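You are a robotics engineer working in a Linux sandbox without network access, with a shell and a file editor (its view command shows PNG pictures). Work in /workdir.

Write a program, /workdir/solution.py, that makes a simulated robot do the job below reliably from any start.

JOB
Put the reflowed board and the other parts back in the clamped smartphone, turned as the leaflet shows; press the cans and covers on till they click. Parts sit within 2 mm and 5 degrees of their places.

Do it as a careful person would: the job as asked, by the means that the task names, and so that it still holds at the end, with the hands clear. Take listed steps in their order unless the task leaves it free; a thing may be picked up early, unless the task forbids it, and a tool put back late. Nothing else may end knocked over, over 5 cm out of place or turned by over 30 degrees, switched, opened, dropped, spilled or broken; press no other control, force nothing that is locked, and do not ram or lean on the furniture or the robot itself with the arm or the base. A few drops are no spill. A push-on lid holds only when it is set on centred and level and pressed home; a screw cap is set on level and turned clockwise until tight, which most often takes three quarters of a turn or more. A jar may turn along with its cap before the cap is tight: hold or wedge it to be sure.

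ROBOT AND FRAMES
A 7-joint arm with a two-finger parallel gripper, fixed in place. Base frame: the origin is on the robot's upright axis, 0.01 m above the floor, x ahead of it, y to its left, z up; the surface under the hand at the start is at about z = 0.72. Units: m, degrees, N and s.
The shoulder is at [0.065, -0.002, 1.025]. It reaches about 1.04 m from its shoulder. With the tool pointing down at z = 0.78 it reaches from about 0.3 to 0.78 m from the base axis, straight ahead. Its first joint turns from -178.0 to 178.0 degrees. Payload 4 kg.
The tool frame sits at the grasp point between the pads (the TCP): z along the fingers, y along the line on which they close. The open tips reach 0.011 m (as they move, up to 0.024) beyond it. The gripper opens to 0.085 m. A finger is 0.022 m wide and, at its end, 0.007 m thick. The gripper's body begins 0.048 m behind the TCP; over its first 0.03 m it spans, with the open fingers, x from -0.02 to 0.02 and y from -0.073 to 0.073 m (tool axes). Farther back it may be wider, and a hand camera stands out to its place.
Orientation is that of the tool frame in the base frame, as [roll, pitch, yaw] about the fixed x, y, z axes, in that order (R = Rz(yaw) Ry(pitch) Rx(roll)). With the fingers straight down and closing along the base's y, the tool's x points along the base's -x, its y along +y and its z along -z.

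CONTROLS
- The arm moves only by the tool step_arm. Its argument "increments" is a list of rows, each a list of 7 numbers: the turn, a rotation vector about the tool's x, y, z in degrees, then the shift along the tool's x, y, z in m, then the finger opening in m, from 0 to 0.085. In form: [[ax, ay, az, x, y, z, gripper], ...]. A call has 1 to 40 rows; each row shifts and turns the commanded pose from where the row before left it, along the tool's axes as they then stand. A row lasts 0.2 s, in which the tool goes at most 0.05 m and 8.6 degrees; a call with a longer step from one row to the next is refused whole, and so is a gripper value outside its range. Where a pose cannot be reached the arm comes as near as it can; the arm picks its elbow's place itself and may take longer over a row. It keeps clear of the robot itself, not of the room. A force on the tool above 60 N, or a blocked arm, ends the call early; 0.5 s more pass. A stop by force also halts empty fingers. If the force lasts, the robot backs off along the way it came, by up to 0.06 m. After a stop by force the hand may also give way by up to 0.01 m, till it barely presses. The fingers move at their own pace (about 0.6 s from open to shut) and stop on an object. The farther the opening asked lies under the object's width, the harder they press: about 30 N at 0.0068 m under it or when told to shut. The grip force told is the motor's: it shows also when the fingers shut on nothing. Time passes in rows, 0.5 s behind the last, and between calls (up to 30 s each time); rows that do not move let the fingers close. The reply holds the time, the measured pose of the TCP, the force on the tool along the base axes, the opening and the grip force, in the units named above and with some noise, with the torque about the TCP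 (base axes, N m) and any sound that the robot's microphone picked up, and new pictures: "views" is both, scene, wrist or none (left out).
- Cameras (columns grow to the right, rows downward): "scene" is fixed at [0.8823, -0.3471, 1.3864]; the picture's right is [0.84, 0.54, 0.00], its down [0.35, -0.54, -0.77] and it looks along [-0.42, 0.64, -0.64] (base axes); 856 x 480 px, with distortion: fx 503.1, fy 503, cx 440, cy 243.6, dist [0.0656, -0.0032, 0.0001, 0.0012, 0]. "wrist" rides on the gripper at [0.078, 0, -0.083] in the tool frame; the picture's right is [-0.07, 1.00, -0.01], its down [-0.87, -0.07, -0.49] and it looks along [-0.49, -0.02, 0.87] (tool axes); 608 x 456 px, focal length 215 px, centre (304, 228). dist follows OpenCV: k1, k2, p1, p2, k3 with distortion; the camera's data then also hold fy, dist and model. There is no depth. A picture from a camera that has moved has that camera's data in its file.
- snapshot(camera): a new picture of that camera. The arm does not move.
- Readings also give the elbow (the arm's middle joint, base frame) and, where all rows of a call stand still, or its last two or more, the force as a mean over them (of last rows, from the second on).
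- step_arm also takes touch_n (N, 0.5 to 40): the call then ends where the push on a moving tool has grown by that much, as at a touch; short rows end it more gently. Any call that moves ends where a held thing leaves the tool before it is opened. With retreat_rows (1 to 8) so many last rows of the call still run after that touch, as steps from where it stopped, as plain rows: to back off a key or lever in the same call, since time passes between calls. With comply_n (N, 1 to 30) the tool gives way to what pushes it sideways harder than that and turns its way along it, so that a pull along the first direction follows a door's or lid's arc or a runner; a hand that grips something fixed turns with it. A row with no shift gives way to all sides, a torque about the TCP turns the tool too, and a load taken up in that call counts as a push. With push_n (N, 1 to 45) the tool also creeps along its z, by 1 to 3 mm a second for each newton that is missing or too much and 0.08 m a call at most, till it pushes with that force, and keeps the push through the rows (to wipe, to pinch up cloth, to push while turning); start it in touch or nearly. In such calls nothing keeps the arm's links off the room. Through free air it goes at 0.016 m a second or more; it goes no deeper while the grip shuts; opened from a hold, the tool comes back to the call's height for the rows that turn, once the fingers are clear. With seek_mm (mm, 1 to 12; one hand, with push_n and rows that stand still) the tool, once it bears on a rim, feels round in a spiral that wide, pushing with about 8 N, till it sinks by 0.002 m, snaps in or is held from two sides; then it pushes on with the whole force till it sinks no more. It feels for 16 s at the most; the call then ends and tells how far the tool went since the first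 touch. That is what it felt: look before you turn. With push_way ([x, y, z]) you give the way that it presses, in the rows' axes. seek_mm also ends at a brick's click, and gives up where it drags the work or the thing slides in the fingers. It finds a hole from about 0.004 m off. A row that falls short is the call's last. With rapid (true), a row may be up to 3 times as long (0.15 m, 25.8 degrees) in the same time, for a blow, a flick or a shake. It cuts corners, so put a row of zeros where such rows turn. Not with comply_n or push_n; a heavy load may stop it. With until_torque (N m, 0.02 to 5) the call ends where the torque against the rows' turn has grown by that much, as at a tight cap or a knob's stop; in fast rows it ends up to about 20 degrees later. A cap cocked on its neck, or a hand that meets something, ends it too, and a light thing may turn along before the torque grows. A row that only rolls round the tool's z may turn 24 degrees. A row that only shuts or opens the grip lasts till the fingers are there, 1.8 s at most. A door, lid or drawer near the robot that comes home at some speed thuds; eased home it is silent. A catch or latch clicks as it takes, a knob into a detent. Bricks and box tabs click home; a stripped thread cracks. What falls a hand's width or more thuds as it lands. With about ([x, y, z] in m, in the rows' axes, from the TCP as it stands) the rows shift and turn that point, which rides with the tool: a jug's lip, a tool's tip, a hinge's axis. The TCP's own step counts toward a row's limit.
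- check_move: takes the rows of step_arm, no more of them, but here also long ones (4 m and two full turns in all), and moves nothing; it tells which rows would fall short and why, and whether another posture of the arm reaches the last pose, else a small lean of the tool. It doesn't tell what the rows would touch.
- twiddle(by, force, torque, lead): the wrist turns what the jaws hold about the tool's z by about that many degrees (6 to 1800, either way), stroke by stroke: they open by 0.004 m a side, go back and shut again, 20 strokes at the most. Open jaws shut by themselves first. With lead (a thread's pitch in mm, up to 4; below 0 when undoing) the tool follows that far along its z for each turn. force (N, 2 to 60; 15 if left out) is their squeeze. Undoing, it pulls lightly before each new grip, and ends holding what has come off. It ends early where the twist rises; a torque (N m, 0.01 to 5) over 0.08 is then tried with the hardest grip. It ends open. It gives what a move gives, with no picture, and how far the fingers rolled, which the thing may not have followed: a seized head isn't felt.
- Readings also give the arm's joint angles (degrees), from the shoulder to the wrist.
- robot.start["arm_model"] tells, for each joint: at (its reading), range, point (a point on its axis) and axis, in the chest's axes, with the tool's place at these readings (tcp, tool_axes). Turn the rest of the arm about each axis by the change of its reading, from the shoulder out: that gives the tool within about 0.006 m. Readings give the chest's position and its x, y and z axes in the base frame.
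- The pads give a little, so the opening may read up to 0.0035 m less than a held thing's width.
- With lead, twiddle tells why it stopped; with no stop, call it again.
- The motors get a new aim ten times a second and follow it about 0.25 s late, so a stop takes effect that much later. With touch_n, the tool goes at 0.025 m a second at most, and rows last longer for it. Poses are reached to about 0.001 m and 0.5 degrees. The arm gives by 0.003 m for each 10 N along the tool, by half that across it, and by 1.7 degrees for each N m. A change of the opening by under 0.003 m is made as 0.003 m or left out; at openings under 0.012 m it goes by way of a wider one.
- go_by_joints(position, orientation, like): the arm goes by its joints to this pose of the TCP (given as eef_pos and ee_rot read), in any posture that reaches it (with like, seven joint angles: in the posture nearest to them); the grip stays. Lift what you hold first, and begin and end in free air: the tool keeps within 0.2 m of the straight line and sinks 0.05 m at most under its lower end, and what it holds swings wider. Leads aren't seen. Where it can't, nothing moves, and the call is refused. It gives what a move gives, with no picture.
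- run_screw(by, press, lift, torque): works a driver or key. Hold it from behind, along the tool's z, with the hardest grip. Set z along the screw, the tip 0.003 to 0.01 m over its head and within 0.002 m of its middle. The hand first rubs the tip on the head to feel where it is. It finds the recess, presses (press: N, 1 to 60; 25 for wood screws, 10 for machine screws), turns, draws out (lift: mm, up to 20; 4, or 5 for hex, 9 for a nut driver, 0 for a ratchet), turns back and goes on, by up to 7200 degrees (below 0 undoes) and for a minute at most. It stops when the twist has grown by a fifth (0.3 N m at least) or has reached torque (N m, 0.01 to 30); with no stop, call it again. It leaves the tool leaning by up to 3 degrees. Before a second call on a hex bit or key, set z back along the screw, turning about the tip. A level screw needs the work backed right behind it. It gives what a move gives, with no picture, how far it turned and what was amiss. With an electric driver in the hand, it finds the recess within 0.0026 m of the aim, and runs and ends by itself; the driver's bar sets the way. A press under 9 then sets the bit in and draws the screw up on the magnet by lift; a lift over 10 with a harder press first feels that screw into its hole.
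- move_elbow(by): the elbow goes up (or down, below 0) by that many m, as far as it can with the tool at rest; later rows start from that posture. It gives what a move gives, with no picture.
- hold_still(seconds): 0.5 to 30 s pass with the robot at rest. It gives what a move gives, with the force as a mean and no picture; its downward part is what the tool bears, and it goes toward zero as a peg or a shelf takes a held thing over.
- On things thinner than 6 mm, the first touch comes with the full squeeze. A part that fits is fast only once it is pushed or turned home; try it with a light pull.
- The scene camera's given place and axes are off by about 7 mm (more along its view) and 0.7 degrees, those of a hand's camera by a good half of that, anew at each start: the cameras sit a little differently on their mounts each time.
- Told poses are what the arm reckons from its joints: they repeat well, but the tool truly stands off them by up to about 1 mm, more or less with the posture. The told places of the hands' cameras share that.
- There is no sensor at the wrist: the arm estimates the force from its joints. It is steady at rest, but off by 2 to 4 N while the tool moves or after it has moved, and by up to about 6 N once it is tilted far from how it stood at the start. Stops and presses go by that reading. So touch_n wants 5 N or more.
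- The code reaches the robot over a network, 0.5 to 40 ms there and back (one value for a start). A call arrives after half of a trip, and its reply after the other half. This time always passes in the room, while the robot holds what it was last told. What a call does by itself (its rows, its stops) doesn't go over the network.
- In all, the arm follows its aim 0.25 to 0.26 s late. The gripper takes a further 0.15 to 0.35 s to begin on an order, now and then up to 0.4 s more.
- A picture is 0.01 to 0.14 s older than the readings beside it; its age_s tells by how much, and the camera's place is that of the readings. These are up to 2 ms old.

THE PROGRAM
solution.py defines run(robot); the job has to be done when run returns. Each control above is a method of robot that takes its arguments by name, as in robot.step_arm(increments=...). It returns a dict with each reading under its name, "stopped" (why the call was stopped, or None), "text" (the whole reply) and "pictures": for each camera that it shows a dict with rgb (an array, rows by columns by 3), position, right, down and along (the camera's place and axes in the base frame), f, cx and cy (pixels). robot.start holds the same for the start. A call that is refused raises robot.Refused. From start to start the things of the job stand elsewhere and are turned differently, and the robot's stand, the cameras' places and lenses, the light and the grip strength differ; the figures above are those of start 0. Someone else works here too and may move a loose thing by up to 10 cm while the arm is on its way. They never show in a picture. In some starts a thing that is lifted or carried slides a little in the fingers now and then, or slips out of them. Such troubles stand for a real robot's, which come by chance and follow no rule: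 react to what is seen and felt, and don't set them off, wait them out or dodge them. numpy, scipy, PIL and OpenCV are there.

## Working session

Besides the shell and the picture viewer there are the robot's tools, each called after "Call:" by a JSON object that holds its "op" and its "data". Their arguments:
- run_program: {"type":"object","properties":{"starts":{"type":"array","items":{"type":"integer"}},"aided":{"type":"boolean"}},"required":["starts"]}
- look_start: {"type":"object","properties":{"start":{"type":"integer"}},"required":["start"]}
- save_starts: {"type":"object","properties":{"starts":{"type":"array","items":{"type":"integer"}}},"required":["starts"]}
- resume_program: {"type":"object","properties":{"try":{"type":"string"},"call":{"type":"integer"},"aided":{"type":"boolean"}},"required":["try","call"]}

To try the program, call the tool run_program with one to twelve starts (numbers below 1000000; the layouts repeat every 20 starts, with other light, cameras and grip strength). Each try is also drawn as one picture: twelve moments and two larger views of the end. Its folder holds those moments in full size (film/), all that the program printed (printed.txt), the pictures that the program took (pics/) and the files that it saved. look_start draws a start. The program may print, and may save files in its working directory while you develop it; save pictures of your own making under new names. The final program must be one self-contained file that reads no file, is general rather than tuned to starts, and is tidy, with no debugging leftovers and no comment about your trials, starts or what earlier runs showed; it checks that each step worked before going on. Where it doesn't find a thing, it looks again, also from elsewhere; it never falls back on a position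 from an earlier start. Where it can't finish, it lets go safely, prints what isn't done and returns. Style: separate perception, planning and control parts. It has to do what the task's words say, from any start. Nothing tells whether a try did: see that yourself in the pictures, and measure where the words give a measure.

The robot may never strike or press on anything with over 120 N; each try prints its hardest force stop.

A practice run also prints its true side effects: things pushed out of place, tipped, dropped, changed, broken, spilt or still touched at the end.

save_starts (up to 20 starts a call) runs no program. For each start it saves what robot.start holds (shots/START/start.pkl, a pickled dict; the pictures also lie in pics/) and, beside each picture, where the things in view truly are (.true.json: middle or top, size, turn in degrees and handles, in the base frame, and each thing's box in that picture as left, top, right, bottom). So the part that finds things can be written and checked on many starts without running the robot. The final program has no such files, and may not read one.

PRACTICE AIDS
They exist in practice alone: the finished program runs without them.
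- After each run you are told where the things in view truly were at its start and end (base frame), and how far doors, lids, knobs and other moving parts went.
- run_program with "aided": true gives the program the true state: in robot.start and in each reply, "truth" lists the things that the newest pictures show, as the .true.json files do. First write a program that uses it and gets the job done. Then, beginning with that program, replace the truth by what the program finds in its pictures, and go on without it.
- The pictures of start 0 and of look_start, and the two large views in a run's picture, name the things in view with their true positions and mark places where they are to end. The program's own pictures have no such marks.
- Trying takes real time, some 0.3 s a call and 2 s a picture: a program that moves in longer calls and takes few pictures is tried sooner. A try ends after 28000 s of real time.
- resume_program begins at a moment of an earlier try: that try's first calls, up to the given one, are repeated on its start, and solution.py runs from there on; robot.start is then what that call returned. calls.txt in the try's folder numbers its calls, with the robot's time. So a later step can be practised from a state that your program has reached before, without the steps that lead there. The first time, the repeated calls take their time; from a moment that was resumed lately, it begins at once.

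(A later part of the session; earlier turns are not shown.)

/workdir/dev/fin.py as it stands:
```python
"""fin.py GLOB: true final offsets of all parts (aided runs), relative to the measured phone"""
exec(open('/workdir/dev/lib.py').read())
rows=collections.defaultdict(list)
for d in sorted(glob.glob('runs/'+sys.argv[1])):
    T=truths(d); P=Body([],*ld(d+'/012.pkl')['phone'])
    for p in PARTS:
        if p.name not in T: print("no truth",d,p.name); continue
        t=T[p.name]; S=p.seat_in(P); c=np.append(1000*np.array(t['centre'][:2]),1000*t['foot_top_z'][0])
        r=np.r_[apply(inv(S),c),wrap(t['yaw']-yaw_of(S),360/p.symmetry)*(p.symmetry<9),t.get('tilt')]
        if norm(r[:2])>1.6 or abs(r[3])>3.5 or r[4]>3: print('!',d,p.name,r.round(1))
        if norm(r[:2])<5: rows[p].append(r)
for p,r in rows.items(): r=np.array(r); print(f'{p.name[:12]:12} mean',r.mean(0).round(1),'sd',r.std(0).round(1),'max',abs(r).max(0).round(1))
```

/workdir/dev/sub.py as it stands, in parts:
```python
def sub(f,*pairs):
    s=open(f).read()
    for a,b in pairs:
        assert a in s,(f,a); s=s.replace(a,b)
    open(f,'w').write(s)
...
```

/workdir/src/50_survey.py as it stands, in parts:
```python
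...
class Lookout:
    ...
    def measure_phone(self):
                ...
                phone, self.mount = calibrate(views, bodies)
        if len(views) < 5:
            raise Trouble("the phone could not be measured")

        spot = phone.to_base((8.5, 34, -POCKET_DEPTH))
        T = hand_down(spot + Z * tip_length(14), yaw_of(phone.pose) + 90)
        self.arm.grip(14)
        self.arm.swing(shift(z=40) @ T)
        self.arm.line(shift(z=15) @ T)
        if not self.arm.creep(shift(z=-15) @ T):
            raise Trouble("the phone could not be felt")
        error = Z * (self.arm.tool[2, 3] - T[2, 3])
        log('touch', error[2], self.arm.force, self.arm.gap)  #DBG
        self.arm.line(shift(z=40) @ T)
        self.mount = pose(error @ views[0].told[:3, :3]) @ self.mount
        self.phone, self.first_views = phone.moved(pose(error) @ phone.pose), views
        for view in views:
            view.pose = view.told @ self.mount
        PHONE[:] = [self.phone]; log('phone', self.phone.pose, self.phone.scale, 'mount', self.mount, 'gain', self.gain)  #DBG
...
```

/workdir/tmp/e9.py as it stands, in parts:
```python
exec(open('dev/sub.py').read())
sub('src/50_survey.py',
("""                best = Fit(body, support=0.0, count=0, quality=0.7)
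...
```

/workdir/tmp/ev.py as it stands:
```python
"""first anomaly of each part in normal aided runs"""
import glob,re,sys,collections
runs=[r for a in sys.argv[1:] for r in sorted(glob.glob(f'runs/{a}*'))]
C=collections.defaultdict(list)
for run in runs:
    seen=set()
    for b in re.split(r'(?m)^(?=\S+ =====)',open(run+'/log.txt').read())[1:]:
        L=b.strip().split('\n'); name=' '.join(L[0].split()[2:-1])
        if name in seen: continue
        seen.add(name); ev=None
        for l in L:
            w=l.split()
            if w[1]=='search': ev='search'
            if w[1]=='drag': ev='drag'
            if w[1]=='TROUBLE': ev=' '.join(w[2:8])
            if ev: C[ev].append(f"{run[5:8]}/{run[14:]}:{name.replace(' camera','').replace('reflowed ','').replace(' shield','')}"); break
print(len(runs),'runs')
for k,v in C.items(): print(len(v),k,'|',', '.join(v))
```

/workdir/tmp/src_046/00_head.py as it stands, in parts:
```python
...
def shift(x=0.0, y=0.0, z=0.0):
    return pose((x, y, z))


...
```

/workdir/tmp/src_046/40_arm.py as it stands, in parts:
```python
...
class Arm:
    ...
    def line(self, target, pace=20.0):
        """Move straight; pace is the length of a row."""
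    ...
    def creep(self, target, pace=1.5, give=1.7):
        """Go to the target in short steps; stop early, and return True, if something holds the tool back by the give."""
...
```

Call:
{"op": "run_program", "data": {"starts": [144,145,146,147,148,149,150,151,152,153,154,155], "aided": true}}

```text
start 144: the program ran to its end; ended at 1361 s after 1115 calls; force stops 0; side effects: none; picture: runs/048_start144/film.png
truly, at the start (base frame, m): reflowed main board middle [0.342, 0.415, 0.751], turned 117.0 degrees; main camera middle [0.268, 0.34, 0.752], turned -29.0 degrees; wide camera middle [0.279, 0.41, 0.752], turned -48.0 degrees; macro camera middle [0.247, 0.443, 0.752], turned 102.0 degrees; earpiece middle [0.238, 0.377, 0.751], turned -50.0 degrees; loudspeaker middle [0.309, 0.375, 0.751], turned 110.0 degrees; port board middle [0.213, 0.308, 0.751], turned 122.0 degrees; phone battery middle [0.585, 0.157, 0.752], turned -22.0 degrees; card tray middle [0.452, 0.06, 0.75], turned -75.0 degrees; large shield can middle [0.305, 0.463, 0.749], turned -48.0 degrees; small shield can middle [0.268, 0.508, 0.749], turned -136.0 degrees; board cover middle [0.512, 0.098, 0.749], turned -73.0 degrees; lower cover middle [0.164, 0.371, 0.749], turned 138.0 degrees; back cover middle [0.682, 0.011, 0.744], turned -15.0 degrees; blue parts board middle [0.556, 0.069, 0.743], turned -54.0 degrees
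truly, at the end (base frame, m): card tray middle [0.484, 0.297, 0.761], turned -44.0 degrees; back cover middle [0.446, 0.286, 0.766], turned -44.0 degrees; blue parts board middle [0.238, 0.406, 0.743], turned -51.0 degrees; blue parts board middle [0.556, 0.069, 0.743], turned -54.0 degrees; leaflet middle [0.659, 0.438, 0.875], turned -44.0 degrees

start 145: the program ran to its end; ended at 1193 s after 977 calls; force stops 0; side effects: none; picture: runs/048_start145/film.png
truly, at the start (base frame, m): reflowed main board middle [0.544, 0.504, 0.751], turned 170.0 degrees; main camera middle [0.516, 0.455, 0.753], turned -59.0 degrees; wide camera middle [0.478, 0.487, 0.752], turned -34.0 degrees; macro camera middle [0.441, 0.519, 0.752], turned -49.0 degrees; earpiece middle [0.37, 0.511, 0.751], turned -33.0 degrees; audio jack middle [0.443, 0.447, 0.752], turned 45.0 degrees; loudspeaker middle [0.484, 0.417, 0.752], turned 147.0 degrees; port board middle [0.432, 0.374, 0.751], turned -179.0 degrees; phone battery middle [0.788, 0.184, 0.752], turned 104.0 degrees; card tray middle [0.616, 0.159, 0.75], turned -72.0 degrees; large shield can middle [0.498, 0.547, 0.749], turned -39.0 degrees; small shield can middle [0.453, 0.586, 0.749], turned -136.0 degrees; board cover middle [0.697, 0.166, 0.749], turned 101.0 degrees; lower cover middle [0.368, 0.428, 0.749], turned 143.0 degrees; back cover middle [0.796, 0.013, 0.744], turned 89.0 degrees; blue parts board middle [0.437, 0.477, 0.743], turned -41.0 degrees
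truly, at the end (base frame, m): back cover middle [0.611, 0.323, 0.767], turned -47.0 degrees; leaflet middle [0.867, 0.451, 0.87], turned -49.0 degrees; blue parts board middle [0.437, 0.478, 0.743], turned -41.0 degrees; blue parts board middle [0.724, 0.119, 0.743], turned -78.0 degrees

start 146: the program ran to its end; ended at 1130 s after 922 calls; force stops 0; side effects: none; picture: runs/048_start146/film.png
truly, at the start (base frame, m): reflowed main board middle [0.454, 0.564, 0.75], turned -35.0 degrees; main camera middle [0.448, 0.505, 0.751], turned -56.0 degrees; wide camera middle [0.403, 0.526, 0.751], turned -180.0 degrees; macro camera middle [0.357, 0.55, 0.751], turned -34.0 degrees; earpiece middle [0.291, 0.524, 0.75], turned -10.0 degrees; coin motor middle [0.313, 0.572, 0.75], turned 162.0 degrees; audio jack middle [0.377, 0.48, 0.75], turned 60.0 degrees; loudspeaker middle [0.42, 0.461, 0.75], turned -9.0 degrees; port board middle [0.39, 0.404, 0.75], turned 1.0 degrees; phone battery middle [0.668, 0.276, 0.751], turned 155.0 degrees; card tray middle [0.532, 0.159, 0.749], turned -45.0 degrees; large shield can middle [0.405, 0.592, 0.748], turned 155.0 degrees; small shield can middle [0.35, 0.62, 0.748], turned 52.0 degrees; board cover middle [0.601, 0.209, 0.748], turned -61.0 degrees; lower cover middle [0.307, 0.442, 0.748], turned 154.0 degrees; back cover middle [0.684, 0.136, 0.747], turned 146.0 degrees
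truly, at the end (base frame, m): back cover middle [0.543, 0.341, 0.766], turned -46.0 degrees; blue parts board middle [0.648, 0.184, 0.742], turned -44.0 degrees; blue parts board middle [0.364, 0.508, 0.742], turned -26.0 degrees; leaflet middle [0.789, 0.41, 0.865], turned -48.0 degrees

start 147: the program ran to its end; ended at 1067 s after 908 calls; force stops 0; side effects: none; picture: runs/048_start147/film.png
truly, at the start (base frame, m): reflowed main board middle [0.564, -0.09, 0.754], turned -102.0 degrees; main camera middle [0.502, -0.099, 0.756], turned -109.0 degrees; wide camera middle [0.509, -0.048, 0.755], turned -88.0 degrees; earpiece middle [0.462, 0.06, 0.754], turned -87.0 degrees; audio jack middle [0.453, -0.043, 0.755], turned -9.0 degrees; loudspeaker middle [0.449, -0.09, 0.755], turned 87.0 degrees; port board middle [0.38, -0.083, 0.755], turned 111.0 degrees; phone battery middle [0.589, -0.411, 0.755], turned 101.0 degrees; card tray middle [0.411, -0.368, 0.753], turned -108.0 degrees; large shield can middle [0.573, -0.028, 0.752], turned 90.0 degrees; small shield can middle [0.579, 0.035, 0.752], turned 178.0 degrees; board cover middle [0.498, -0.393, 0.752], turned -106.0 degrees; lower cover middle [0.39, 0.01, 0.752], turned 92.0 degrees; back cover middle [0.461, -0.585, 0.746], turned -111.0 degrees; blue parts board middle [0.502, -0.451, 0.746], turned -101.0 degrees
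truly, at the end (base frame, m): card tray middle [0.557, -0.254, 0.765], turned -96.0 degrees; back cover middle [0.522, -0.229, 0.771], turned -96.0 degrees; blue parts board middle [0.476, -0.019, 0.746], turned -95.0 degrees; blue parts board middle [0.502, -0.451, 0.746], turned -101.0 degrees; leaflet middle [0.796, -0.274, 0.87], turned -93.0 degrees

start 148: the program ran to its end; ended at 1117 s after 908 calls; force stops 0; side effects: none; picture: runs/048_start148/film.png
truly, at the start (base frame, m): reflowed main board middle [0.608, 0.009, 0.747], turned 76.0 degrees; main camera middle [0.554, -0.006, 0.749], turned -84.0 degrees; wide camera middle [0.496, 0.087, 0.748], turned -76.0 degrees; audio jack middle [0.497, 0.039, 0.748], turned 0.0 degrees; loudspeaker middle [0.502, -0.008, 0.748], turned -72.0 degrees; port board middle [0.439, -0.009, 0.747], turned 119.0 degrees; phone battery middle [0.554, -0.327, 0.748], turned 62.0 degrees; card tray middle [0.379, -0.299, 0.746], turned 69.0 degrees; large shield can middle [0.607, 0.07, 0.745], turned 95.0 degrees; small shield can middle [0.603, 0.13, 0.745], turned 1.0 degrees; board cover middle [0.459, -0.317, 0.745], turned -107.0 degrees; lower cover middle [0.431, 0.078, 0.745], turned 102.0 degrees; back cover middle [0.371, -0.418, 0.741], turned 1.0 degrees; blue parts board middle [0.515, 0.064, 0.739], turned -86.0 degrees
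truly, at the end (base frame, m): back cover middle [0.514, -0.152, 0.763], turned -86.0 degrees; blue parts board middle [0.474, -0.37, 0.739], turned -95.0 degrees; blue parts board middle [0.515, 0.062, 0.739], turned -87.0 degrees; leaflet middle [0.78, -0.069, 0.857], turned -88.0 degrees

start 149: the program ran to its end; ended at 1191 s after 962 calls; force stops 1, the hardest at 60 N; side effects: none; picture: runs/048_start149/film.png
truly, at the start (base frame, m): reflowed main board middle [0.66, 0.307, 0.747], turned 113.0 degrees; main camera middle [0.603, 0.278, 0.749], turned 73.0 degrees; wide camera middle [0.583, 0.376, 0.749], turned 113.0 degrees; audio jack middle [0.54, 0.317, 0.748], turned 7.0 degrees; loudspeaker middle [0.551, 0.267, 0.748], turned 93.0 degrees; port board middle [0.482, 0.259, 0.748], turned -74.0 degrees; phone battery middle [0.731, -0.039, 0.748], turned 106.0 degrees; card tray middle [0.538, -0.048, 0.747], turned -85.0 degrees; large shield can middle [0.652, 0.366, 0.745], turned 106.0 degrees; small shield can middle [0.639, 0.429, 0.745], turned 1.0 degrees; board cover middle [0.622, -0.05, 0.745], turned 72.0 degrees; lower cover middle [0.464, 0.353, 0.745], turned -75.0 degrees; back cover middle [0.685, -0.219, 0.741], turned 102.0 degrees; blue parts board middle [0.555, 0.346, 0.739], turned -79.0 degrees
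truly, at the end (base frame, m): back cover middle [0.654, 0.136, 0.765], turned -84.0 degrees; blue parts board middle [0.553, 0.349, 0.739], turned -78.0 degrees; blue parts board middle [0.647, -0.104, 0.739], turned -85.0 degrees; leaflet middle [0.933, 0.146, 0.862], turned -85.0 degrees

start 150: the program ran to its end; ended at 78 s after 44 calls; force stops 0; side effects: none; picture: runs/048_start150/film.png
truly, at the start (base frame, m): reflowed main board middle [0.682, 0.223, 0.75], turned 53.0 degrees; main camera middle [0.611, 0.219, 0.751], turned -95.0 degrees; wide camera middle [0.623, 0.273, 0.751], turned -95.0 degrees; macro camera middle [0.634, 0.324, 0.751], turned -110.0 degrees; selfie camera middle [0.645, 0.378, 0.75], turned 74.0 degrees; earpiece middle [0.588, 0.392, 0.75], turned 90.0 degrees; coin motor middle [0.577, 0.337, 0.75], turned -102.0 degrees; audio jack middle [0.566, 0.285, 0.75], turned -16.0 degrees; loudspeaker middle [0.559, 0.238, 0.75], turned -108.0 degrees; port board middle [0.488, 0.253, 0.75], turned -93.0 degrees; phone battery middle [0.702, -0.108, 0.75], turned -98.0 degrees; card tray middle [0.516, -0.085, 0.749], turned -94.0 degrees; large shield can middle [0.69, 0.285, 0.747], turned 83.0 degrees; small shield can middle [0.704, 0.348, 0.747], turned -13.0 degrees; board cover middle [0.599, -0.101, 0.747], turned 97.0 degrees; lower cover middle [0.509, 0.349, 0.747], turned 84.0 degrees
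truly, at the end (base frame, m): reflowed main board middle [0.682, 0.223, 0.75], turned 53.0 degrees; main camera middle [0.611, 0.219, 0.751], turned -95.0 degrees; wide camera middle [0.623, 0.273, 0.751], turned -95.0 degrees; macro camera middle [0.634, 0.324, 0.751], turned -110.0 degrees; selfie camera middle [0.645, 0.378, 0.75], turned 74.0 degrees; earpiece middle [0.588, 0.392, 0.75], turned 90.0 degrees; coin motor middle [0.577, 0.337, 0.75], turned -102.0 degrees; audio jack middle [0.566, 0.285, 0.75], turned -16.0 degrees; loudspeaker middle [0.559, 0.238, 0.75], turned -108.0 degrees; port board middle [0.488, 0.253, 0.75], turned -93.0 degrees; phone battery middle [0.702, -0.108, 0.75], turned -98.0 degrees; card tray middle [0.516, -0.085, 0.749], turned -94.0 degrees; large shield can middle [0.69, 0.285, 0.747], turned 83.0 degrees; small shield can middle [0.704, 0.348, 0.747], turned -13.0 degrees; board cover middle [0.599, -0.101, 0.747], turned 97.0 degrees; lower cover middle [0.509, 0.349, 0.747], turned 84.0 degrees
Stopped, because the phone could not be felt.
Not done: the reflowed main board is not fitted, because the work ended early.
Not done: the small shield can is not fitted, because the work ended early.
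Not done: the large shield can is not fitted, because the work ended early.
Not done: the wide camera is not fitted, because the work ended early.
Not done: the macro camera is not fitted, because the work ended early.
Not done: the main camera is not fitted, because the work ended early.
Not done: the selfie camera is not fitted, because the work ended early.
Not done: the earpiece is not fitted, because the work ended early.
Not done: the port board is not fitted, because the work ended early.
Not done: the audio jack is not fitted, because the work ended early.
Not done: the coin motor is not fitted, because the work ended early.
Not done: the loudspeaker is not fitted, because the work ended early.
Not done: the phone battery is not fitted, because the work ended early.
Not done: the lower cover is not fitted, because the work ended early.
Not done: the board cover is not fitted, because the work ended early.
Not done: the card tray is not fitted, because the work ended early.
Not done: the back cover is not fitted, because the work ended early.

start 151: the program ran to its end; ended at 1044 s after 876 calls; force stops 0; side effects: none; picture: runs/048_start151/film.png
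truly, at the start (base frame, m): reflowed main board middle [0.411, 0.389, 0.736], turned -78.0 degrees; main camera middle [0.352, 0.358, 0.738], turned -100.0 degrees; wide camera middle [0.34, 0.41, 0.737], turned -42.0 degrees; macro camera middle [0.267, 0.453, 0.737], turned 95.0 degrees; earpiece middle [0.256, 0.501, 0.736], turned -69.0 degrees; coin motor middle [0.324, 0.463, 0.736], turned 122.0 degrees; audio jack middle [0.28, 0.398, 0.737], turned 9.0 degrees; loudspeaker middle [0.289, 0.345, 0.737], turned -62.0 degrees; port board middle [0.224, 0.336, 0.737], turned 100.0 degrees; phone battery middle [0.665, 0.164, 0.737], turned 105.0 degrees; card tray middle [0.507, 0.054, 0.735], turned -58.0 degrees; large shield can middle [0.392, 0.452, 0.734], turned 106.0 degrees; small shield can middle [0.377, 0.516, 0.734], turned 17.0 degrees; board cover middle [0.579, 0.103, 0.734], turned 124.0 degrees; lower cover middle [0.201, 0.424, 0.734], turned -74.0 degrees; back cover middle [0.539, -0.063, 0.73], turned -40.0 degrees
truly, at the end (base frame, m): back cover middle [0.482, 0.254, 0.754], turned -51.0 degrees; blue parts board middle [0.629, 0.063, 0.728], turned -55.0 degrees; blue parts board middle [0.294, 0.429, 0.728], turned -77.0 degrees; leaflet middle [0.711, 0.399, 0.851], turned -53.0 degrees

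start 152: the program ran to its end; ended at 1068 s after 878 calls; force stops 0; side effects: none; picture: runs/048_start152/film.png
truly, at the start (base frame, m): reflowed main board middle [0.512, 0.525, 0.755], turned -63.0 degrees; main camera middle [0.492, 0.464, 0.756], turned -34.0 degrees; wide camera middle [0.449, 0.496, 0.756], turned -29.0 degrees; macro camera middle [0.406, 0.528, 0.756], turned -44.0 degrees; selfie camera middle [0.362, 0.559, 0.755], turned -39.0 degrees; earpiece middle [0.328, 0.512, 0.755], turned -28.0 degrees; coin motor middle [0.371, 0.48, 0.755], turned 144.0 degrees; audio jack middle [0.418, 0.445, 0.755], turned -128.0 degrees; loudspeaker middle [0.457, 0.414, 0.755], turned -60.0 degrees; port board middle [0.408, 0.362, 0.755], turned -40.0 degrees; phone battery middle [0.671, 0.253, 0.756], turned 137.0 degrees; card tray middle [0.542, 0.112, 0.754], turned 136.0 degrees; large shield can middle [0.465, 0.564, 0.753], turned 148.0 degrees; small shield can middle [0.412, 0.603, 0.753], turned 42.0 degrees; board cover middle [0.609, 0.173, 0.752], turned -49.0 degrees; lower cover middle [0.331, 0.421, 0.752], turned 144.0 degrees
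truly, at the end (base frame, m): card tray middle [0.593, 0.339, 0.766], turned -50.0 degrees; back cover middle [0.549, 0.331, 0.773], turned -50.0 degrees; blue parts board middle [0.662, 0.151, 0.746], turned -40.0 degrees; blue parts board middle [0.405, 0.481, 0.746], turned -36.0 degrees; leaflet middle [0.757, 0.508, 0.877], turned -53.0 degrees

start 153: the program ran to its end; ended at 1075 s after 875 calls; force stops 0; side effects: none; picture: runs/048_start153/film.png
truly, at the start (base frame, m): reflowed main board middle [0.726, -0.028, 0.751], turned 110.0 degrees; main camera middle [0.665, -0.053, 0.752], turned 108.0 degrees; wide camera middle [0.655, -0.004, 0.752], turned -68.0 degrees; macro camera middle [0.59, 0.034, 0.752], turned -108.0 degrees; earpiece middle [0.576, 0.081, 0.751], turned -68.0 degrees; audio jack middle [0.603, -0.015, 0.751], turned -6.0 degrees; loudspeaker middle [0.615, -0.063, 0.751], turned -110.0 degrees; port board middle [0.546, -0.077, 0.751], turned 99.0 degrees; phone battery middle [0.645, -0.354, 0.752], turned 121.0 degrees; card tray middle [0.474, -0.388, 0.75], turned 86.0 degrees; large shield can middle [0.708, 0.036, 0.749], turned 109.0 degrees; small shield can middle [0.693, 0.097, 0.749], turned -160.0 degrees; board cover middle [0.555, -0.381, 0.749], turned -85.0 degrees; lower cover middle [0.526, 0.011, 0.749], turned 108.0 degrees; back cover middle [0.584, -0.588, 0.743], turned -153.0 degrees; blue parts board middle [0.615, 0.012, 0.743], turned -76.0 degrees
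truly, at the end (base frame, m): back cover middle [0.638, -0.221, 0.768], turned -95.0 degrees; blue parts board middle [0.582, -0.427, 0.743], turned -77.0 degrees; blue parts board middle [0.616, 0.01, 0.743], turned -77.0 degrees; leaflet middle [0.886, -0.319, 0.865], turned -87.0 degrees

start 154: the program ran to its end; ended at 1077 s after 867 calls; force stops 0; side effects: none; picture: runs/048_start154/film.png
truly, at the start (base frame, m): reflowed main board middle [0.668, 0.004, 0.752], turned -146.0 degrees; main camera middle [0.571, 0.04, 0.753], turned -127.0 degrees; wide camera middle [0.64, 0.056, 0.753], turned 50.0 degrees; earpiece middle [0.635, 0.164, 0.752], turned -109.0 degrees; audio jack middle [0.592, 0.078, 0.752], turned 153.0 degrees; loudspeaker middle [0.616, 0.015, 0.752], turned 76.0 degrees; port board middle [0.521, 0.076, 0.752], turned -136.0 degrees; phone battery middle [0.691, -0.361, 0.752], turned 86.0 degrees; card tray middle [0.522, -0.354, 0.751], turned -74.0 degrees; large shield can middle [0.698, 0.053, 0.75], turned -107.0 degrees; small shield can middle [0.725, 0.104, 0.75], turned -26.0 degrees; board cover middle [0.602, -0.362, 0.749], turned 99.0 degrees; lower cover middle [0.556, 0.143, 0.749], turned -120.0 degrees; back cover middle [0.477, -0.424, 0.745], turned -114.0 degrees; blue parts board middle [0.62, 0.093, 0.744], turned -117.0 degrees; leaflet middle [0.905, -0.074, 0.863], turned -99.0 degrees
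truly, at the end (base frame, m): card tray middle [0.649, -0.167, 0.761], turned -97.0 degrees; back cover middle [0.618, -0.144, 0.767], turned -97.0 degrees; blue parts board middle [0.617, 0.092, 0.744], turned -118.0 degrees; blue parts board middle [0.615, -0.413, 0.744], turned -93.0 degrees; leaflet middle [0.905, -0.074, 0.863], turned -99.0 degrees

start 155: the program ran to its end; ended at 1073 s after 895 calls; force stops 0; side effects: none; picture: runs/048_start155/film.png
truly, at the start (base frame, m): reflowed main board middle [0.608, 0.334, 0.741], turned 45.0 degrees; main camera middle [0.49, 0.353, 0.743], turned 66.0 degrees; wide camera middle [0.579, 0.431, 0.742], turned 67.0 degrees; macro camera middle [0.563, 0.386, 0.742], turned -150.0 degrees; earpiece middle [0.546, 0.501, 0.741], turned -103.0 degrees; coin motor middle [0.528, 0.453, 0.741], turned 77.0 degrees; audio jack middle [0.509, 0.405, 0.742], turned -25.0 degrees; loudspeaker middle [0.542, 0.335, 0.742], turned -123.0 degrees; port board middle [0.427, 0.387, 0.742], turned -77.0 degrees; phone battery middle [0.684, 0.03, 0.742], turned 109.0 degrees; card tray middle [0.493, 0.015, 0.74], turned 97.0 degrees; large shield can middle [0.629, 0.387, 0.739], turned 74.0 degrees; small shield can middle [0.651, 0.446, 0.739], turned 157.0 degrees; board cover middle [0.586, 0.016, 0.739], turned 81.0 degrees; lower cover middle [0.463, 0.47, 0.739], turned -115.0 degrees; back cover middle [0.646, -0.152, 0.734], turned -75.0 degrees
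truly, at the end (base frame, m): back cover middle [0.595, 0.186, 0.758], turned -92.0 degrees; blue parts board middle [0.538, 0.422, 0.733], turned -111.0 degrees; blue parts board middle [0.603, -0.036, 0.733], turned -86.0 degrees; leaflet middle [0.879, 0.161, 0.859], turned -90.0 degrees
```

```bash
cd /workdir; cp -r src tmp/src_048; cat runs/048_start150/log.txt | cut -c1-200; cut -c1-220 runs/048_start150/calls.txt | tail -32; ls runs/048_start150 runs/048_start150/pics | head -50
```

```text
4/1 phone view 0 0.88 566 1.08
6/2 phone view 70 0.926 686 0.92
8/3 phone view 140 0.931 706 0.948
10/4 phone view 80 0.995 592 1.051
12/5 phone view 0 0.978 695 1.053
14/6 phone view -80 0.945 710 1.053
16/7 phone view -140 0.929 748 1.054
18/8 phone view -90 0.993 704 1.055
42/8 opened 2.9 0 [-1.6 0.8 3.9]
13 42.7 s go_by_joints
14 43.5 s step_arm
15 47.1 s go_by_joints
16 47.9 s step_arm
17 51.5 s go_by_joints
18 52.3 s step_arm
19 54.0 s step_arm
20 58.8 s go_by_joints
21 59.7 s step_arm
22 60.5 s step_arm
23 61.2 s step_arm
24 61.9 s step_arm
25 62.6 s step_arm
26 63.3 s step_arm
27 64.1 s step_arm
28 64.8 s step_arm
29 65.5 s step_arm
30 66.2 s step_arm
31 67.0 s step_arm
32 67.7 s step_arm
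33 68.4 s step_arm
34 69.1 s step_arm
35 69.8 s step_arm
36 70.6 s step_arm
37 71.3 s step_arm
38 72.0 s step_arm
39 72.7 s step_arm
40 73.4 s step_arm
41 74.2 s step_arm
42 75.4 s step_arm
43 76.5 s step_arm
44 77.8 s step_arm
runs/048_start150:
001.pkl
002.pkl
003.pkl
004.pkl
005.pkl
006.pkl
007.pkl
008.pkl
calls.txt
calls_log.txt
film
film.png
log.txt
pics
printed.txt
solution.py

runs/048_start150/pics:
000_scene.json
000_scene.png
000_wrist.json
000_wrist.png
006_wrist.json
006_wrist.png
009_wrist.json
009_wrist.png
012_wrist.json
012_wrist.png
015_wrist.json
015_wrist.png
018_wrist.json
018_wrist.png
021_wrist.json
021_wrist.png
023_wrist.json
023_wrist.png
026_wrist.json
026_wrist.png
```

View /workdir/runs/048_start150/film.png

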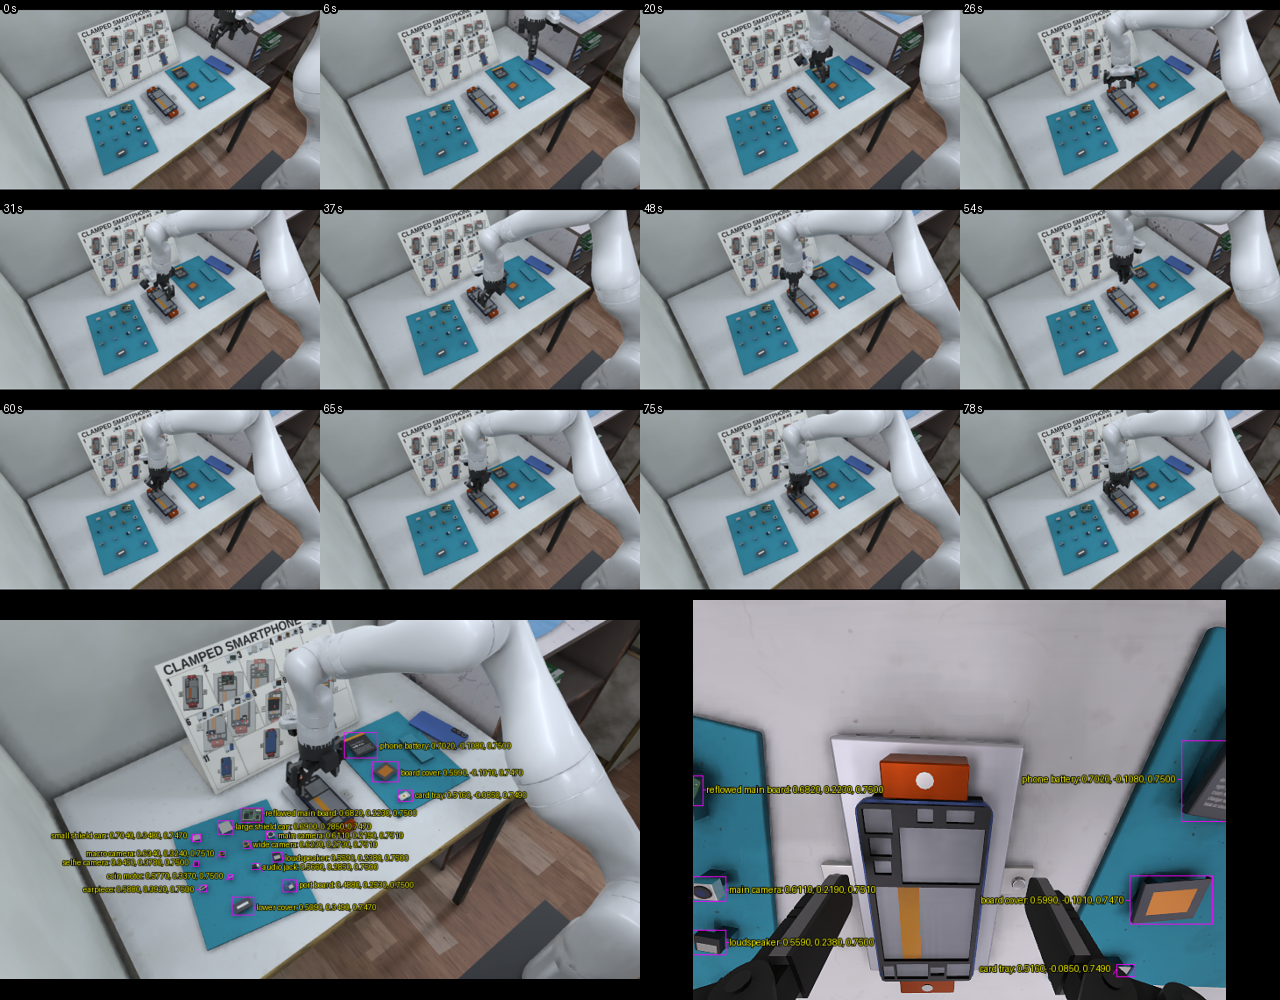

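```bash
cd /workdir && cat src/25_edges.py src/20_view.py; cat dev/dbg.py | head -70; sed -n 19,44p runs/048_start150/calls_log.txt | cut -c1-200
```

```text
# =============================================================================================
# Perception: fitting a body's edges to pictures
# =============================================================================================

class Edges:
    """The edges of a body that stand clear in a view, and the picture's contrast across them."""

    STEP = 0.5

    def __init__(self, view, body, others, reach):
        self.view = view
        size = np.ptp(body.prisms[0].outline, axis=0).max()
        points, tangents = map(np.vstack, zip(*[
            prism.rim(np.clip(np.ptp(prism.outline, axis=0).max() / 25, 0.7 if size < 30 else 1.0, 3)) for prism in body.prisms]))
        places = body.to_base(points)
        pixels = view.project(places)
        along = unit(view.project(body.to_base(points + 0.1 * tangents)) - pixels)
        across = along @ [[0, 1], [-1, 0]]

        room = np.clip(view.focal[0] / norm(body.pose[:3, 3] - view.eye), 0.9, 1.4)
        probes = pixels[:, None] + across[:, None] * np.array([-room, -0.1, 0.1, room])[:, None]
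        depth, paint, owner = (a.reshape(-1, 4) for a in
                               cast([body, *others, *view.blockers], view.eye, view.rays(probes.reshape(-1, 2))))
        own = (owner[:, 1:3] == 0) & (paint[:, 1:3] != UNKNOWN)
        steady = (paint[:, [0, 3]] == paint[:, 1:3]) | (paint[:, 1:3] == UNKNOWN)
        keep = (view.shows(pixels) & own.any(1) & steady.all(1) & (paint[:, 1] != paint[:, 2]) & (paint != HIDDEN).all(1)
                & (depth[:, 1:3].min(1) > np.linalg.norm(places - view.eye, axis=1) - 0.6))
        self.points, self.pixels, self.across = points[keep], pixels[keep], across[keep]
        self.offsets = np.arange(-reach, reach + 0.01, self.STEP)
        self.contrast = self._contrast(along[keep], paint[keep, 1:3]) if keep.any() else np.zeros((0, len(self.offsets)))

    def _contrast(self, along, paints):
        """For each edge point and offset, how well the change of colour suits its paints, from 0 to 1."""
        offsets = self.offsets[0] + self.STEP * np.arange(-3, len(self.offsets) + 3)
        line = self.pixels[:, None] + self.across[:, None] * offsets[:, None]
        colours = np.mean([self.view.sample(line + aside * along[:, None]) for aside in (-0.7, 0, 0.7)], axis=0)
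        before, after = (np.where((paints[:, i] == UNKNOWN)[:, None, None], seen, COLOURS[paints[:, i]][:, None])
                         for i, seen in enumerate((colours[:, :-6], colours[:, 6:])))
        change = np.maximum(((colours[:, 4:-2] - colours[:, 2:-4]) * unit(after - before)).sum(2), 0)
        return change / (change + 20)

    def score(self, shifts):
        """Total contrast for each row of shifts across the edges."""
        columns = np.clip(np.rint((shifts - self.offsets[0]) / self.STEP).astype(int), 0, len(self.offsets) - 1)
        return (self.contrast[np.arange(len(self.points)), columns] * (abs(shifts) < self.offsets[-1])).sum(-1)

    def peaks(self, width):
        """Offset and strength of the best contrast near each edge point."""
        left, middle, right = self.contrast[:, :-2], self.contrast[:, 1:-1], self.contrast[:, 2:]
        place = self.offsets[1:-1] + self.STEP * np.clip((left - right) / (2 * (left - 2 * middle + right) - 1e-9), -1, 1)
        strength = middle * ((middle >= left) & (middle > right))
        best = (np.arange(len(place)), np.argmax(strength * np.exp(-0.5 * (place / width) ** 2), axis=1))
        return place[best], strength[best]


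@dataclass
class Fit:
    body: Body
    support: float          # share of the expected edges that the pictures show
    count: int              # number of expected edge points
    quality: float = 0.0    # how likely it is the thing that was looked for


def align(views, body, spread, others=(), search=True, rounds=3):
    """Fit a body to views of it.

    The spread gives the expected errors of its position and of its turn in its own axes, the upright one last.
    """
    order = np.argsort(np.argsort(abs(body.pose[2, :3]).round(), kind="stable"))
    spread = np.reshape(spread, (2, 3))[:, order].ravel()

    def model(values):
        return body.moved(body.pose @ pose(values[:3] * spread[:3], rot(values[3:] * spread[3:])))

    def observe(values, reach):
        """The edges, and how far each moves across itself with each value."""
        edges = [Edges(view, model(values), others, reach) for view in views]
        nudged = [model(values + step) for step in 1e-3 * np.eye(6)]
        return edges, [1e3 * np.column_stack([((e.view.project(b.to_base(e.points)) - e.pixels) * e.across).sum(1)
                                              for b in nudged]) for e in edges]

    values = np.zeros(6)
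    if search:
        size = np.ptp(body.prisms[0].outline, axis=0).max()
        error = spread[:3].max() + size / 2 * np.radians(spread[3:].max())
        reach = np.ceil(min(25, 2 + 2.5 * error * views[0].focal[0] / norm(views[0].eye - body.pose[:3, 3])))
        edges, slopes = observe(values, reach)
        noise, best = np.random.default_rng(0), values[None]
        for width, count in ((1.0, 900), (0.4, 400), (0.2, 300), (0.1, 200)):
            trials = np.vstack([best, best[np.arange(count) % len(best)] + width * noise.normal(size=(count, 6))])
            scores = sum(e.score(trials @ slope.T) for e, slope in zip(edges, slopes))
            best = trials[np.argsort(-scores * np.exp(-0.01 * (trials ** 2).sum(1)), kind="stable")[:10]]
        values = best[0]

    for width in np.geomspace(1.5, 0.8, rounds):
        edges, slopes = observe(values, 3)
        slope = np.vstack(slopes)
        offset, strength = map(np.concatenate, zip(*[e.peaks(width) for e in edges]))
        step = np.zeros(6)
        for tolerance in width * np.array([1, 0.7, 0.5, 0.4, 0.4]):
            weight = 10 * strength ** 2 / (1 + ((offset - slope @ step) / tolerance) ** 2) ** 1.5
            step = np.linalg.solve(slope.T * weight @ slope + np.eye(6), slope.T @ (weight * offset) - values)
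        values = values + step
    found = (abs(offset - slope @ step) < 0.7) & (strength > 0.2)
    return Fit(model(values), found.sum() / max(len(found), 10), len(found))


def calibrate(views, bodies):
    """The body and the camera's mount that agree best with separate fits of one body to each view."""
    marks = np.array(list(itertools.product((-25, 25), (-55, 0, 55), [0])))
    seen = [view.project(body.to_base(marks)) for view, body in zip(views, bodies)]

    def model(values):
        return (Body(bodies[0].prisms, bodies[-1].pose @ pose(values[:3], rot(values[3:6])), 1 + 0.06 * values[6]),
                pose(4 * values[7:10], rot(0.4 * values[10:])))

    def errors(values):
        body, mount = model(values)
        misses = [view.project(body.to_base(marks), view.told @ mount) - pixels for view, pixels in zip(views, seen)]
        return np.r_[np.ravel(misses) / 0.5, values[6:], body.pose[:2, 2] / 0.003]

    return model(least_squares(errors, np.zeros(13), loss="soft_l1").x)


# =============================================================================================
# Perception: pictures
# =============================================================================================

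def white_balance(picture):
    """Gains that bring the palest large surface, the bench, to a standard grey."""
    colours = picture["rgb"][::4, ::4].reshape(-1, 3).astype(np.float32)
    paleness = colours.min(1)
    return 180 / np.maximum(np.median(colours[paleness >= np.percentile(paleness, 75)], axis=0), 10)


def tones(colours):
    """Log brightness, and hue and saturation as one complex number."""
    red, green, blue = np.moveaxis(np.log(np.maximum(colours, 0) + 20), -1, 0)
    return (red + green + blue) / 3, (red - green) / 2 ** 0.5 + 1j * (red + green - 2 * blue) / 6 ** 0.5


def likeness(seen, expected):
    """How well tones suit the expected colours, from 0 to 1."""
    brightness, colour = tones(expected.astype(np.float32))
    miss = (seen[1] - colour) * np.exp(-1j * np.angle(colour))
    return np.exp(-0.5 * (((seen[0] - brightness) / 0.45) ** 2 + (miss.real / (0.15 + 0.3 * abs(colour))) ** 2
                          + (miss.imag / (0.15 + 0.1 * abs(colour))) ** 2))


class View:
    """A picture with the place of its camera; mount is the camera's true pose in its told one."""

    def __init__(self, picture, mount=np.eye(4), blockers=(), gain=1.0):
        axes = np.array([picture["right"], picture["down"], picture["along"]]).T
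        self.told = pose(1000 * np.array(picture["position"]), Rotation.from_matrix(axes).as_matrix())
        self.pose = self.told @ mount
        self.focal = np.array([picture["f"], picture.get("fy", picture["f"])])
        self.middle = np.array([picture["cx"], picture["cy"]]) - 0.5
        self.image = (gain * picture["rgb"]).astype(np.float32)
        if "dist" in picture:
            matrix = np.vstack([np.column_stack([np.diag(self.focal), self.middle]), Z])
            self.image = cv2.undistort(self.image, matrix, np.array(picture["dist"]))
        self.blockers = list(blockers)

    @property
    def eye(self):
        return self.pose[:3, 3]

    def project(self, points, camera=None):
        local = apply(inv(self.pose if camera is None else camera), points)
        return self.middle + self.focal * local[..., :2] / np.maximum(local[..., 2:], 1.0)

    def rays(self, pixels):
        return unit(np.insert((pixels - self.middle) / self.focal, 2, 1.0, -1)) @ self.pose[:3, :3].T

    def shows(self, pixels, margin=4):
        return np.all((pixels > margin) & (pixels < np.array(self.image.shape[1::-1]) - margin), axis=-1)

    def sample(self, pixels):
        """Colours at a two-dimensional array of pixel places."""
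        return cv2.remap(self.image, pixels.astype(np.float32), None, cv2.INTER_CUBIC, borderMode=cv2.BORDER_REPLICATE)

    def clear(self):
        """For every fourth row and column, whether the blockers leave it free."""
        grid = 4.0 * np.dstack(np.meshgrid(*map(range, self.image[::4, ::4].shape[1::-1])))
        depths = [body.cast(self.eye, self.rays(grid.reshape(-1, 2)))[0].reshape(grid.shape[:2]) for body in self.blockers]
        return np.isinf([np.full(grid.shape[:2], np.inf), *depths]).all(0).astype(np.uint8)


import pickle, time
np.set_printoptions(suppress=True, precision=2, linewidth=220)
TRUTH = {}
TRIED = collections.deque(maxlen=50)
CALLS = [-1]
NP = [0]
_calls = open('calls_log.txt', 'a'); _log = open('log.txt', 'a')
def d6(T): return np.r_[T[:3,3],rotvec(T)].round(2)
def fmt(a):
    if isinstance(a,np.ndarray): return '['+' '.join(f'{v:.2f}'.rstrip('0').rstrip('.') for v in (d6(a) if a.shape==(4,4) else a.ravel()))+']'
    return f'{a:.3g}' if isinstance(a,(float,np.floating)) and abs(a)<1 else f'{a:.3f}'.rstrip('0') if isinstance(a,(float,np.floating)) else str(a)
def log(*a): print(f'{CALLS[0]}/{NP[0]}',*map(fmt,a),file=_log,flush=True)
def hook(arm):
    o = arm.reply; CALLS[0] += 1
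    for t in o.get('truth') or []: TRUTH[t['name']] = t
    known = ('time', 'eef_pos', 'ee_rot', 'force', 'wrist_torque', 'finger_gap', 'grasp_force', 'joint', 'elbow', 'chest', 'mean force', 'stops so far')
    extra = [l for l in o['text'].split('\n') if not l.startswith(known)]
    print(CALLS[0], o['time'], fmt(arm.tool[:3, 3]), 'err', fmt(arm.tool[:3, 3] - getattr(arm, 'aim', arm.tool)[:3, 3]), o['ee_rot'], 'F', o['force'], 'gap', round(arm.gap, 1), o['grasp_force'], ' | '.join(extra), file=_calls, flush=True)
    if any(extra): log('  !',*extra)
def keep(lookout):
    NP[0]+=1; o=dict(lookout.arm.reply); p=dict(o['pictures']['wrist']); p['rgb']=cv2.imencode('.png',p['rgb'])[1]; o['pictures']={'wrist':p}
    o.update(mount=lookout.mount,gain=lookout.gain,phone=lookout.phone and (lookout.phone.pose,lookout.phone.scale))
    pickle.dump(o,open(f'{NP[0]:03d}.pkl','wb'))


def true_pose(name):
    t=TRUTH.get(name)
    return t and (np.append(1000*np.array(t['centre'][:2]),1000*t['foot_top_z'][0]),t['yaw'],t.get('tilt'))
def off_truth(part,body):
    t=true_pose(part.name)
    return t and np.r_[body.pose[:3,3]-t[0],wrap(yaw_of(body.pose)-t[1],360/part.symmetry),tilt_of(body.pose),t[2]].round(1)
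PHONE=[]
def true_seat(part):
    t=true_pose(part.name); S=part.seat_in(PHONE[0])
    return t and np.r_[apply(inv(S),t[0]),wrap(t[1]-yaw_of(S),360/part.symmetry),t[2]].round(1)


def fault(job, part, grasp, target): pass
def misplace(job, part, T): return T


18 52.3 [609.2 68.2 902.4] err [-0.25 0.14 0.19] [-179.9, -0.1, -82.0] F [-1.8, -1.0, -1.1] gap 85.1 0.0 
19 54.0 [609.2 68.3 902.3] err [-0.25 0.24 0.09] [-179.9, -0.1, -82.0] F [-1.8, -0.9, -1.0] gap 13.9 0.1 
20 58.8 [643.8 68.6 840.4] err [34.35 0.54 -61.81] [179.9, 0.2, -0.2] F [-0.5, -0.1, 1.4] gap 13.9 0.0 
21 59.7 [643.7 69.2 814.7] err [-0.19 0.41 -0.78] [179.9, 0.2, -0.2] F [-0.2, 0.7, 1.7] gap 13.9 0.0 
22 60.5 [643.8 69.3 814] err [-0.09 0.51 0.02] [179.9, 0.2, -0.2] F [-2.4, -0.9, 0.6] gap 13.9 0.0 
23 61.2 [643.7 69.4 812.8] err [-0.19 0.61 0.32] [179.9, 0.2, -0.2] F [-1.1, -1.1, 2.4] gap 13.9 0.0 
24 61.9 [644.1 69.2 810.6] err [0.21 0.41 -0.38] [179.9, 0.2, -0.2] F [0.3, -0.3, 2.4] gap 13.9 0.0 
25 62.6 [644 69.1 809.4] err [0.11 0.31 -0.08] [179.9, 0.2, -0.2] F [-0.5, 0.3, 2.1] gap 13.9 0.0 
26 63.3 [643.9 69.2 808.3] err [0.01 0.41 0.32] [179.9, 0.2, -0.2] F [-1.6, -0.1, 1.5] gap 13.9 0.1 
27 64.1 [643.8 69.4 806.2] err [-0.09 0.61 -0.28] [179.9, 0.2, -0.2] F [-1.4, -1.9, 1.6] gap 13.9 0.1 
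28 64.8 [643.8 69.3 805.2] err [-0.09 0.51 0.22] [179.9, 0.2, -0.2] F [-2.5, -1.9, 2.9] gap 13.9 0.1 
29 65.5 [643.8 69.2 803] err [-0.09 0.41 -0.48] [179.9, 0.2, -0.2] F [-0.5, 1.0, 2.2] gap 13.9 0.1 
30 66.2 [643.6 69.2 801.7] err [-0.29 0.41 -0.28] [179.9, 0.2, -0.2] F [0.5, 0.1, 1.7] gap 13.9 0.1 
31 67.0 [643.6 69 800.7] err [-0.29 0.21 0.22] [179.9, 0.2, -0.2] F [-0.7, 0.1, 1.7] gap 13.9 0.0 
32 67.7 [644 69 798.2] err [0.11 0.21 -0.78] [179.9, 0.2, -0.2] F [-1.9, -0.5, 0.9] gap 13.9 0.1 
33 68.4 [644 68.9 797.1] err [0.11 0.11 -0.38] [179.9, 0.2, -0.2] F [-1.2, -0.7, 0.8] gap 13.9 0.1 
34 69.1 [643.9 68.9 796] err [0.01 0.11 0.02] [179.9, 0.2, -0.2] F [0.2, -0.9, 2.3] gap 13.9 0.0 
35 69.8 [643.7 68.6 794.6] err [-0.19 -0.19 0.12] [179.9, 0.2, -0.2] F [-1.6, 0.0, 2.4] gap 13.9 0.2 
36 70.6 [643.7 69.2 792.3] err [-0.19 0.41 -0.68] [179.9, 0.2, -0.2] F [-1.1, -0.4, 1.5] gap 13.9 0.1 
37 71.3 [643.7 69 791.2] err [-0.19 0.21 -0.28] [179.9, 0.2, -0.2] F [-1.6, -0.8, 0.4] gap 13.9 0.0 
38 72.0 [643.5 68.9 790.2] err [-0.39 0.11 0.22] [179.9, 0.2, -0.2] F [-0.7, 1.3, 1.1] gap 13.9 0.0 
39 72.7 [643.9 69.2 788.8] err [0.01 0.41 0.32] [179.9, 0.2, -0.2] F [-0.8, 0.5, 2.4] gap 13.9 0.0 
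40 73.4 [643.9 69.1 787] err [0.01 0.31 0.02] [180.0, 0.1, -0.2] F [-1.0, 0.9, 2.3] gap 13.9 0.0 
41 74.2 [643.8 69.1 787] err [-0.09 0.31 1.52] [180.0, 0.1, -0.2] F [-1.8, 0.9, 4.0] gap 13.9 0.0 
42 75.4 [643.9 68.7 786.9] err [0.01 -0.09 1.42] [180.0, 0.1, -0.2] F [-1.6, 0.8, 3.9] gap 16.8 0.0 
43 76.5 [643.3 68.8 792.6] err [-0.59 0.11 -0.28] [180.0, 0.1, -0.2] F [0.2, 1.1, -0.5] gap 17.2 0.1 
```

```bash
cd /workdir && for f in runs/04[168]_start*/log.txt; do echo -n "$(basename $(dirname $f)) "; grep -h "phone view" $f | awk '{printf "%s ", $NF}'; grep -h " touch " $f | head -1 | awk '{print "touch",$3}'; done
```

```text
041_start100 0.96 0.92 1.149 1.071 1.071 1.072 1.071 1.07 touch 8.196
041_start101 0.96 0.96 0.98 0.978 0.978 0.978 0.98 0.98 touch 1.235
041_start102 1. 0.92 0.986 1.031 1.033 1.033 1.035 1.034 touch -0.448
041_start103 0.96 0.92 0.951 1.056 1.057 1.057 1.055 1.053 touch -2.345
041_start104 0.88 1. 0.848 0.932 0.929 0.929 0.928 0.93 touch 3.728
041_start105 1. 0.96 0.893 0.97 0.971 0.97 0.969 0.968 touch -0.167
041_start106 1. 0.96 0.908 0.987 0.987 0.988 0.987 0.988 touch -4.241
041_start108 1.04 1. 0.897 0.968 0.97 0.968 0.969 0.97 touch -6.902
041_start109 1. 0.88 0.958 1.045 1.052 1.05 1.049 1.049 touch -1.909
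041_start113 0.92 1 1.082 1.018 1.021 1.023 1.023 1.022 touch 6.32
041_start115 1. 1 1.035 1.027 1.027 1.026 1.026 1.026 touch 1.993
041_start116 0.96 0.96 0.94 0.996 0.993 0.995 0.994 0.993 touch 3.252
046_start132 1.12 0.92 0.998 1.071 1.072 1.072 1.072 1.073 touch 2.015
046_start133 1.04 0.92 0.96 1.016 1.018 1.019 1.018 1.019 touch -5.001
046_start134 1. 1.04 0.963 0.935 0.931 0.931 0.931 0.93 touch 0.481
046_start135 0.92 0.96 0.943 1.02 1.025 1.026 1.027 1.028 touch -0.797
046_start136 1.04 0.96 1.022 0.996 0.992 0.994 0.995 0.995 touch -3.453
046_start137 1.08 0.88 1.053 1.024 1.028 1.026 1.027 1.027 touch -0.604
046_start138 1.12 1.04 0.978 1.028 1.029 1.026 1.026 1.026 touch -4.995
046_start139 1.04 0.96 1.007 1.065 1.064 1.064 1.066 1.067 touch 5.574
046_start140 1. 0.88 0.981 1.065 1.069 1.068 1.069 1.07 touch 3.215
046_start141 1. 0.96 0.945 0.976 0.977 0.976 0.977 0.976 touch -0.584
046_start142 0.92 1 0.943 1.029 1.03 1.033 1.03 1.029 touch 2.33
046_start143 1.04 0.96 0.959 1.051 1.053 1.053 1.052 1.053 touch 1.736
048_start144 0.96 0.96 0.86 0.932 0.932 0.931 0.93 0.93 touch -1.208
048_start145 1.04 0.92 0.854 0.971 0.971 0.971 0.97 0.971 touch -2.8
048_start146 1.04 1.04 1.024 0.985 0.987 0.985 0.986 0.985 touch -0.223
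048_start147 1.04 1 0.971 1.028 1.03 1.031 1.029 1.029 touch 0.388
048_start148 0.92 0.96 0.895 0.969 0.969 0.97 0.97 0.969 touch -2.329
048_start149 1. 1 0.944 1.048 1.047 1.046 1.047 1.047 touch -1.642
048_start150 1.08 0.92 0.948 1.051 1.053 1.053 1.054 1.055 048_start151 0.96 0.96 1.041 1.056 1.06 1.06 1.059 1.059 touch -1.14
048_start152 1.08 0.88 1.009 1.078 1.076 1.077 1.075 1.074 touch -2.228
048_start153 0.96 0.96 0.92 1.013 1.014 1.014 1.014 1.013 touch 3.717
048_start154 0.92 1. 0.89 0.932 0.931 0.931 0.93 0.93 touch 4.389
048_start155 0.96 0.92 1.023 1.023 1.023 1.025 1.027 1.028 touch 2.259
```

```bash
cd /workdir && cat > tmp/e10.py <<'EOF'
exec(open('dev/sub.py').read())
sub('src/50_survey.py',
("""        self.arm.line(shift(z=15) @ T)
        if not self.arm.creep(shift(z=-15) @ T):
""","""        self.arm.line(shift(z=25) @ T)
        if not self.arm.creep(shift(z=-35) @ T):
"""))
EOF
python tmp/e10.py; export OMP_NUM_THREADS=1; python tmp/ev.py 048 2>&1 | cut -c1-230 | head -40; grep -h "lens" runs/048_start*/log.txt | cut -c1-80 | head -30; python dev/fin.py 'runs/048_*' | tail -22
```

```text
12 runs
5 drag | 048/144:port board, 048/145:port board, 048/145:back cover, 048/148:main board, 048/149:earpiece
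3 it slipped out of the fingers | 048/144:phone battery, 048/146:phone battery, 048/147:wide
1 it is not in its slot | 048/144:card tray
1 it does not go into its | 048/145:card tray
1 the arm was stopped (stopped in | 048/149:selfie
2 the fingers did not get hold | 048/149:back cover, 048/155:back cover
363/62 lens 10.429 [-0.25 0 0]
366/62 lens 10.163 [-0.25 -0.25 0]
369/62 lens 13.956 [-0.75 0.5 0]
398/66 lens 11.246 [0 0 0]
410/66 lens 12.184 [0.25 0 0]
371/62 lens 10.422 [0 -0.25 0]
387/64 lens 12.924 [0.25 0.25 -2]
387/64 search lens [0 -0.3 -0 0 0 0]
391/66 lens 9.408 [0 0 0]
367/62 lens 9.142 [0 0 0]
370/62 lens 14.41 [-0.25 0 0]
366/62 lens 12.444 [0 -0.25 0]
362/62 lens 13.646 [0 0 0]
367/62 lens 11.133 [0 0 0]
```

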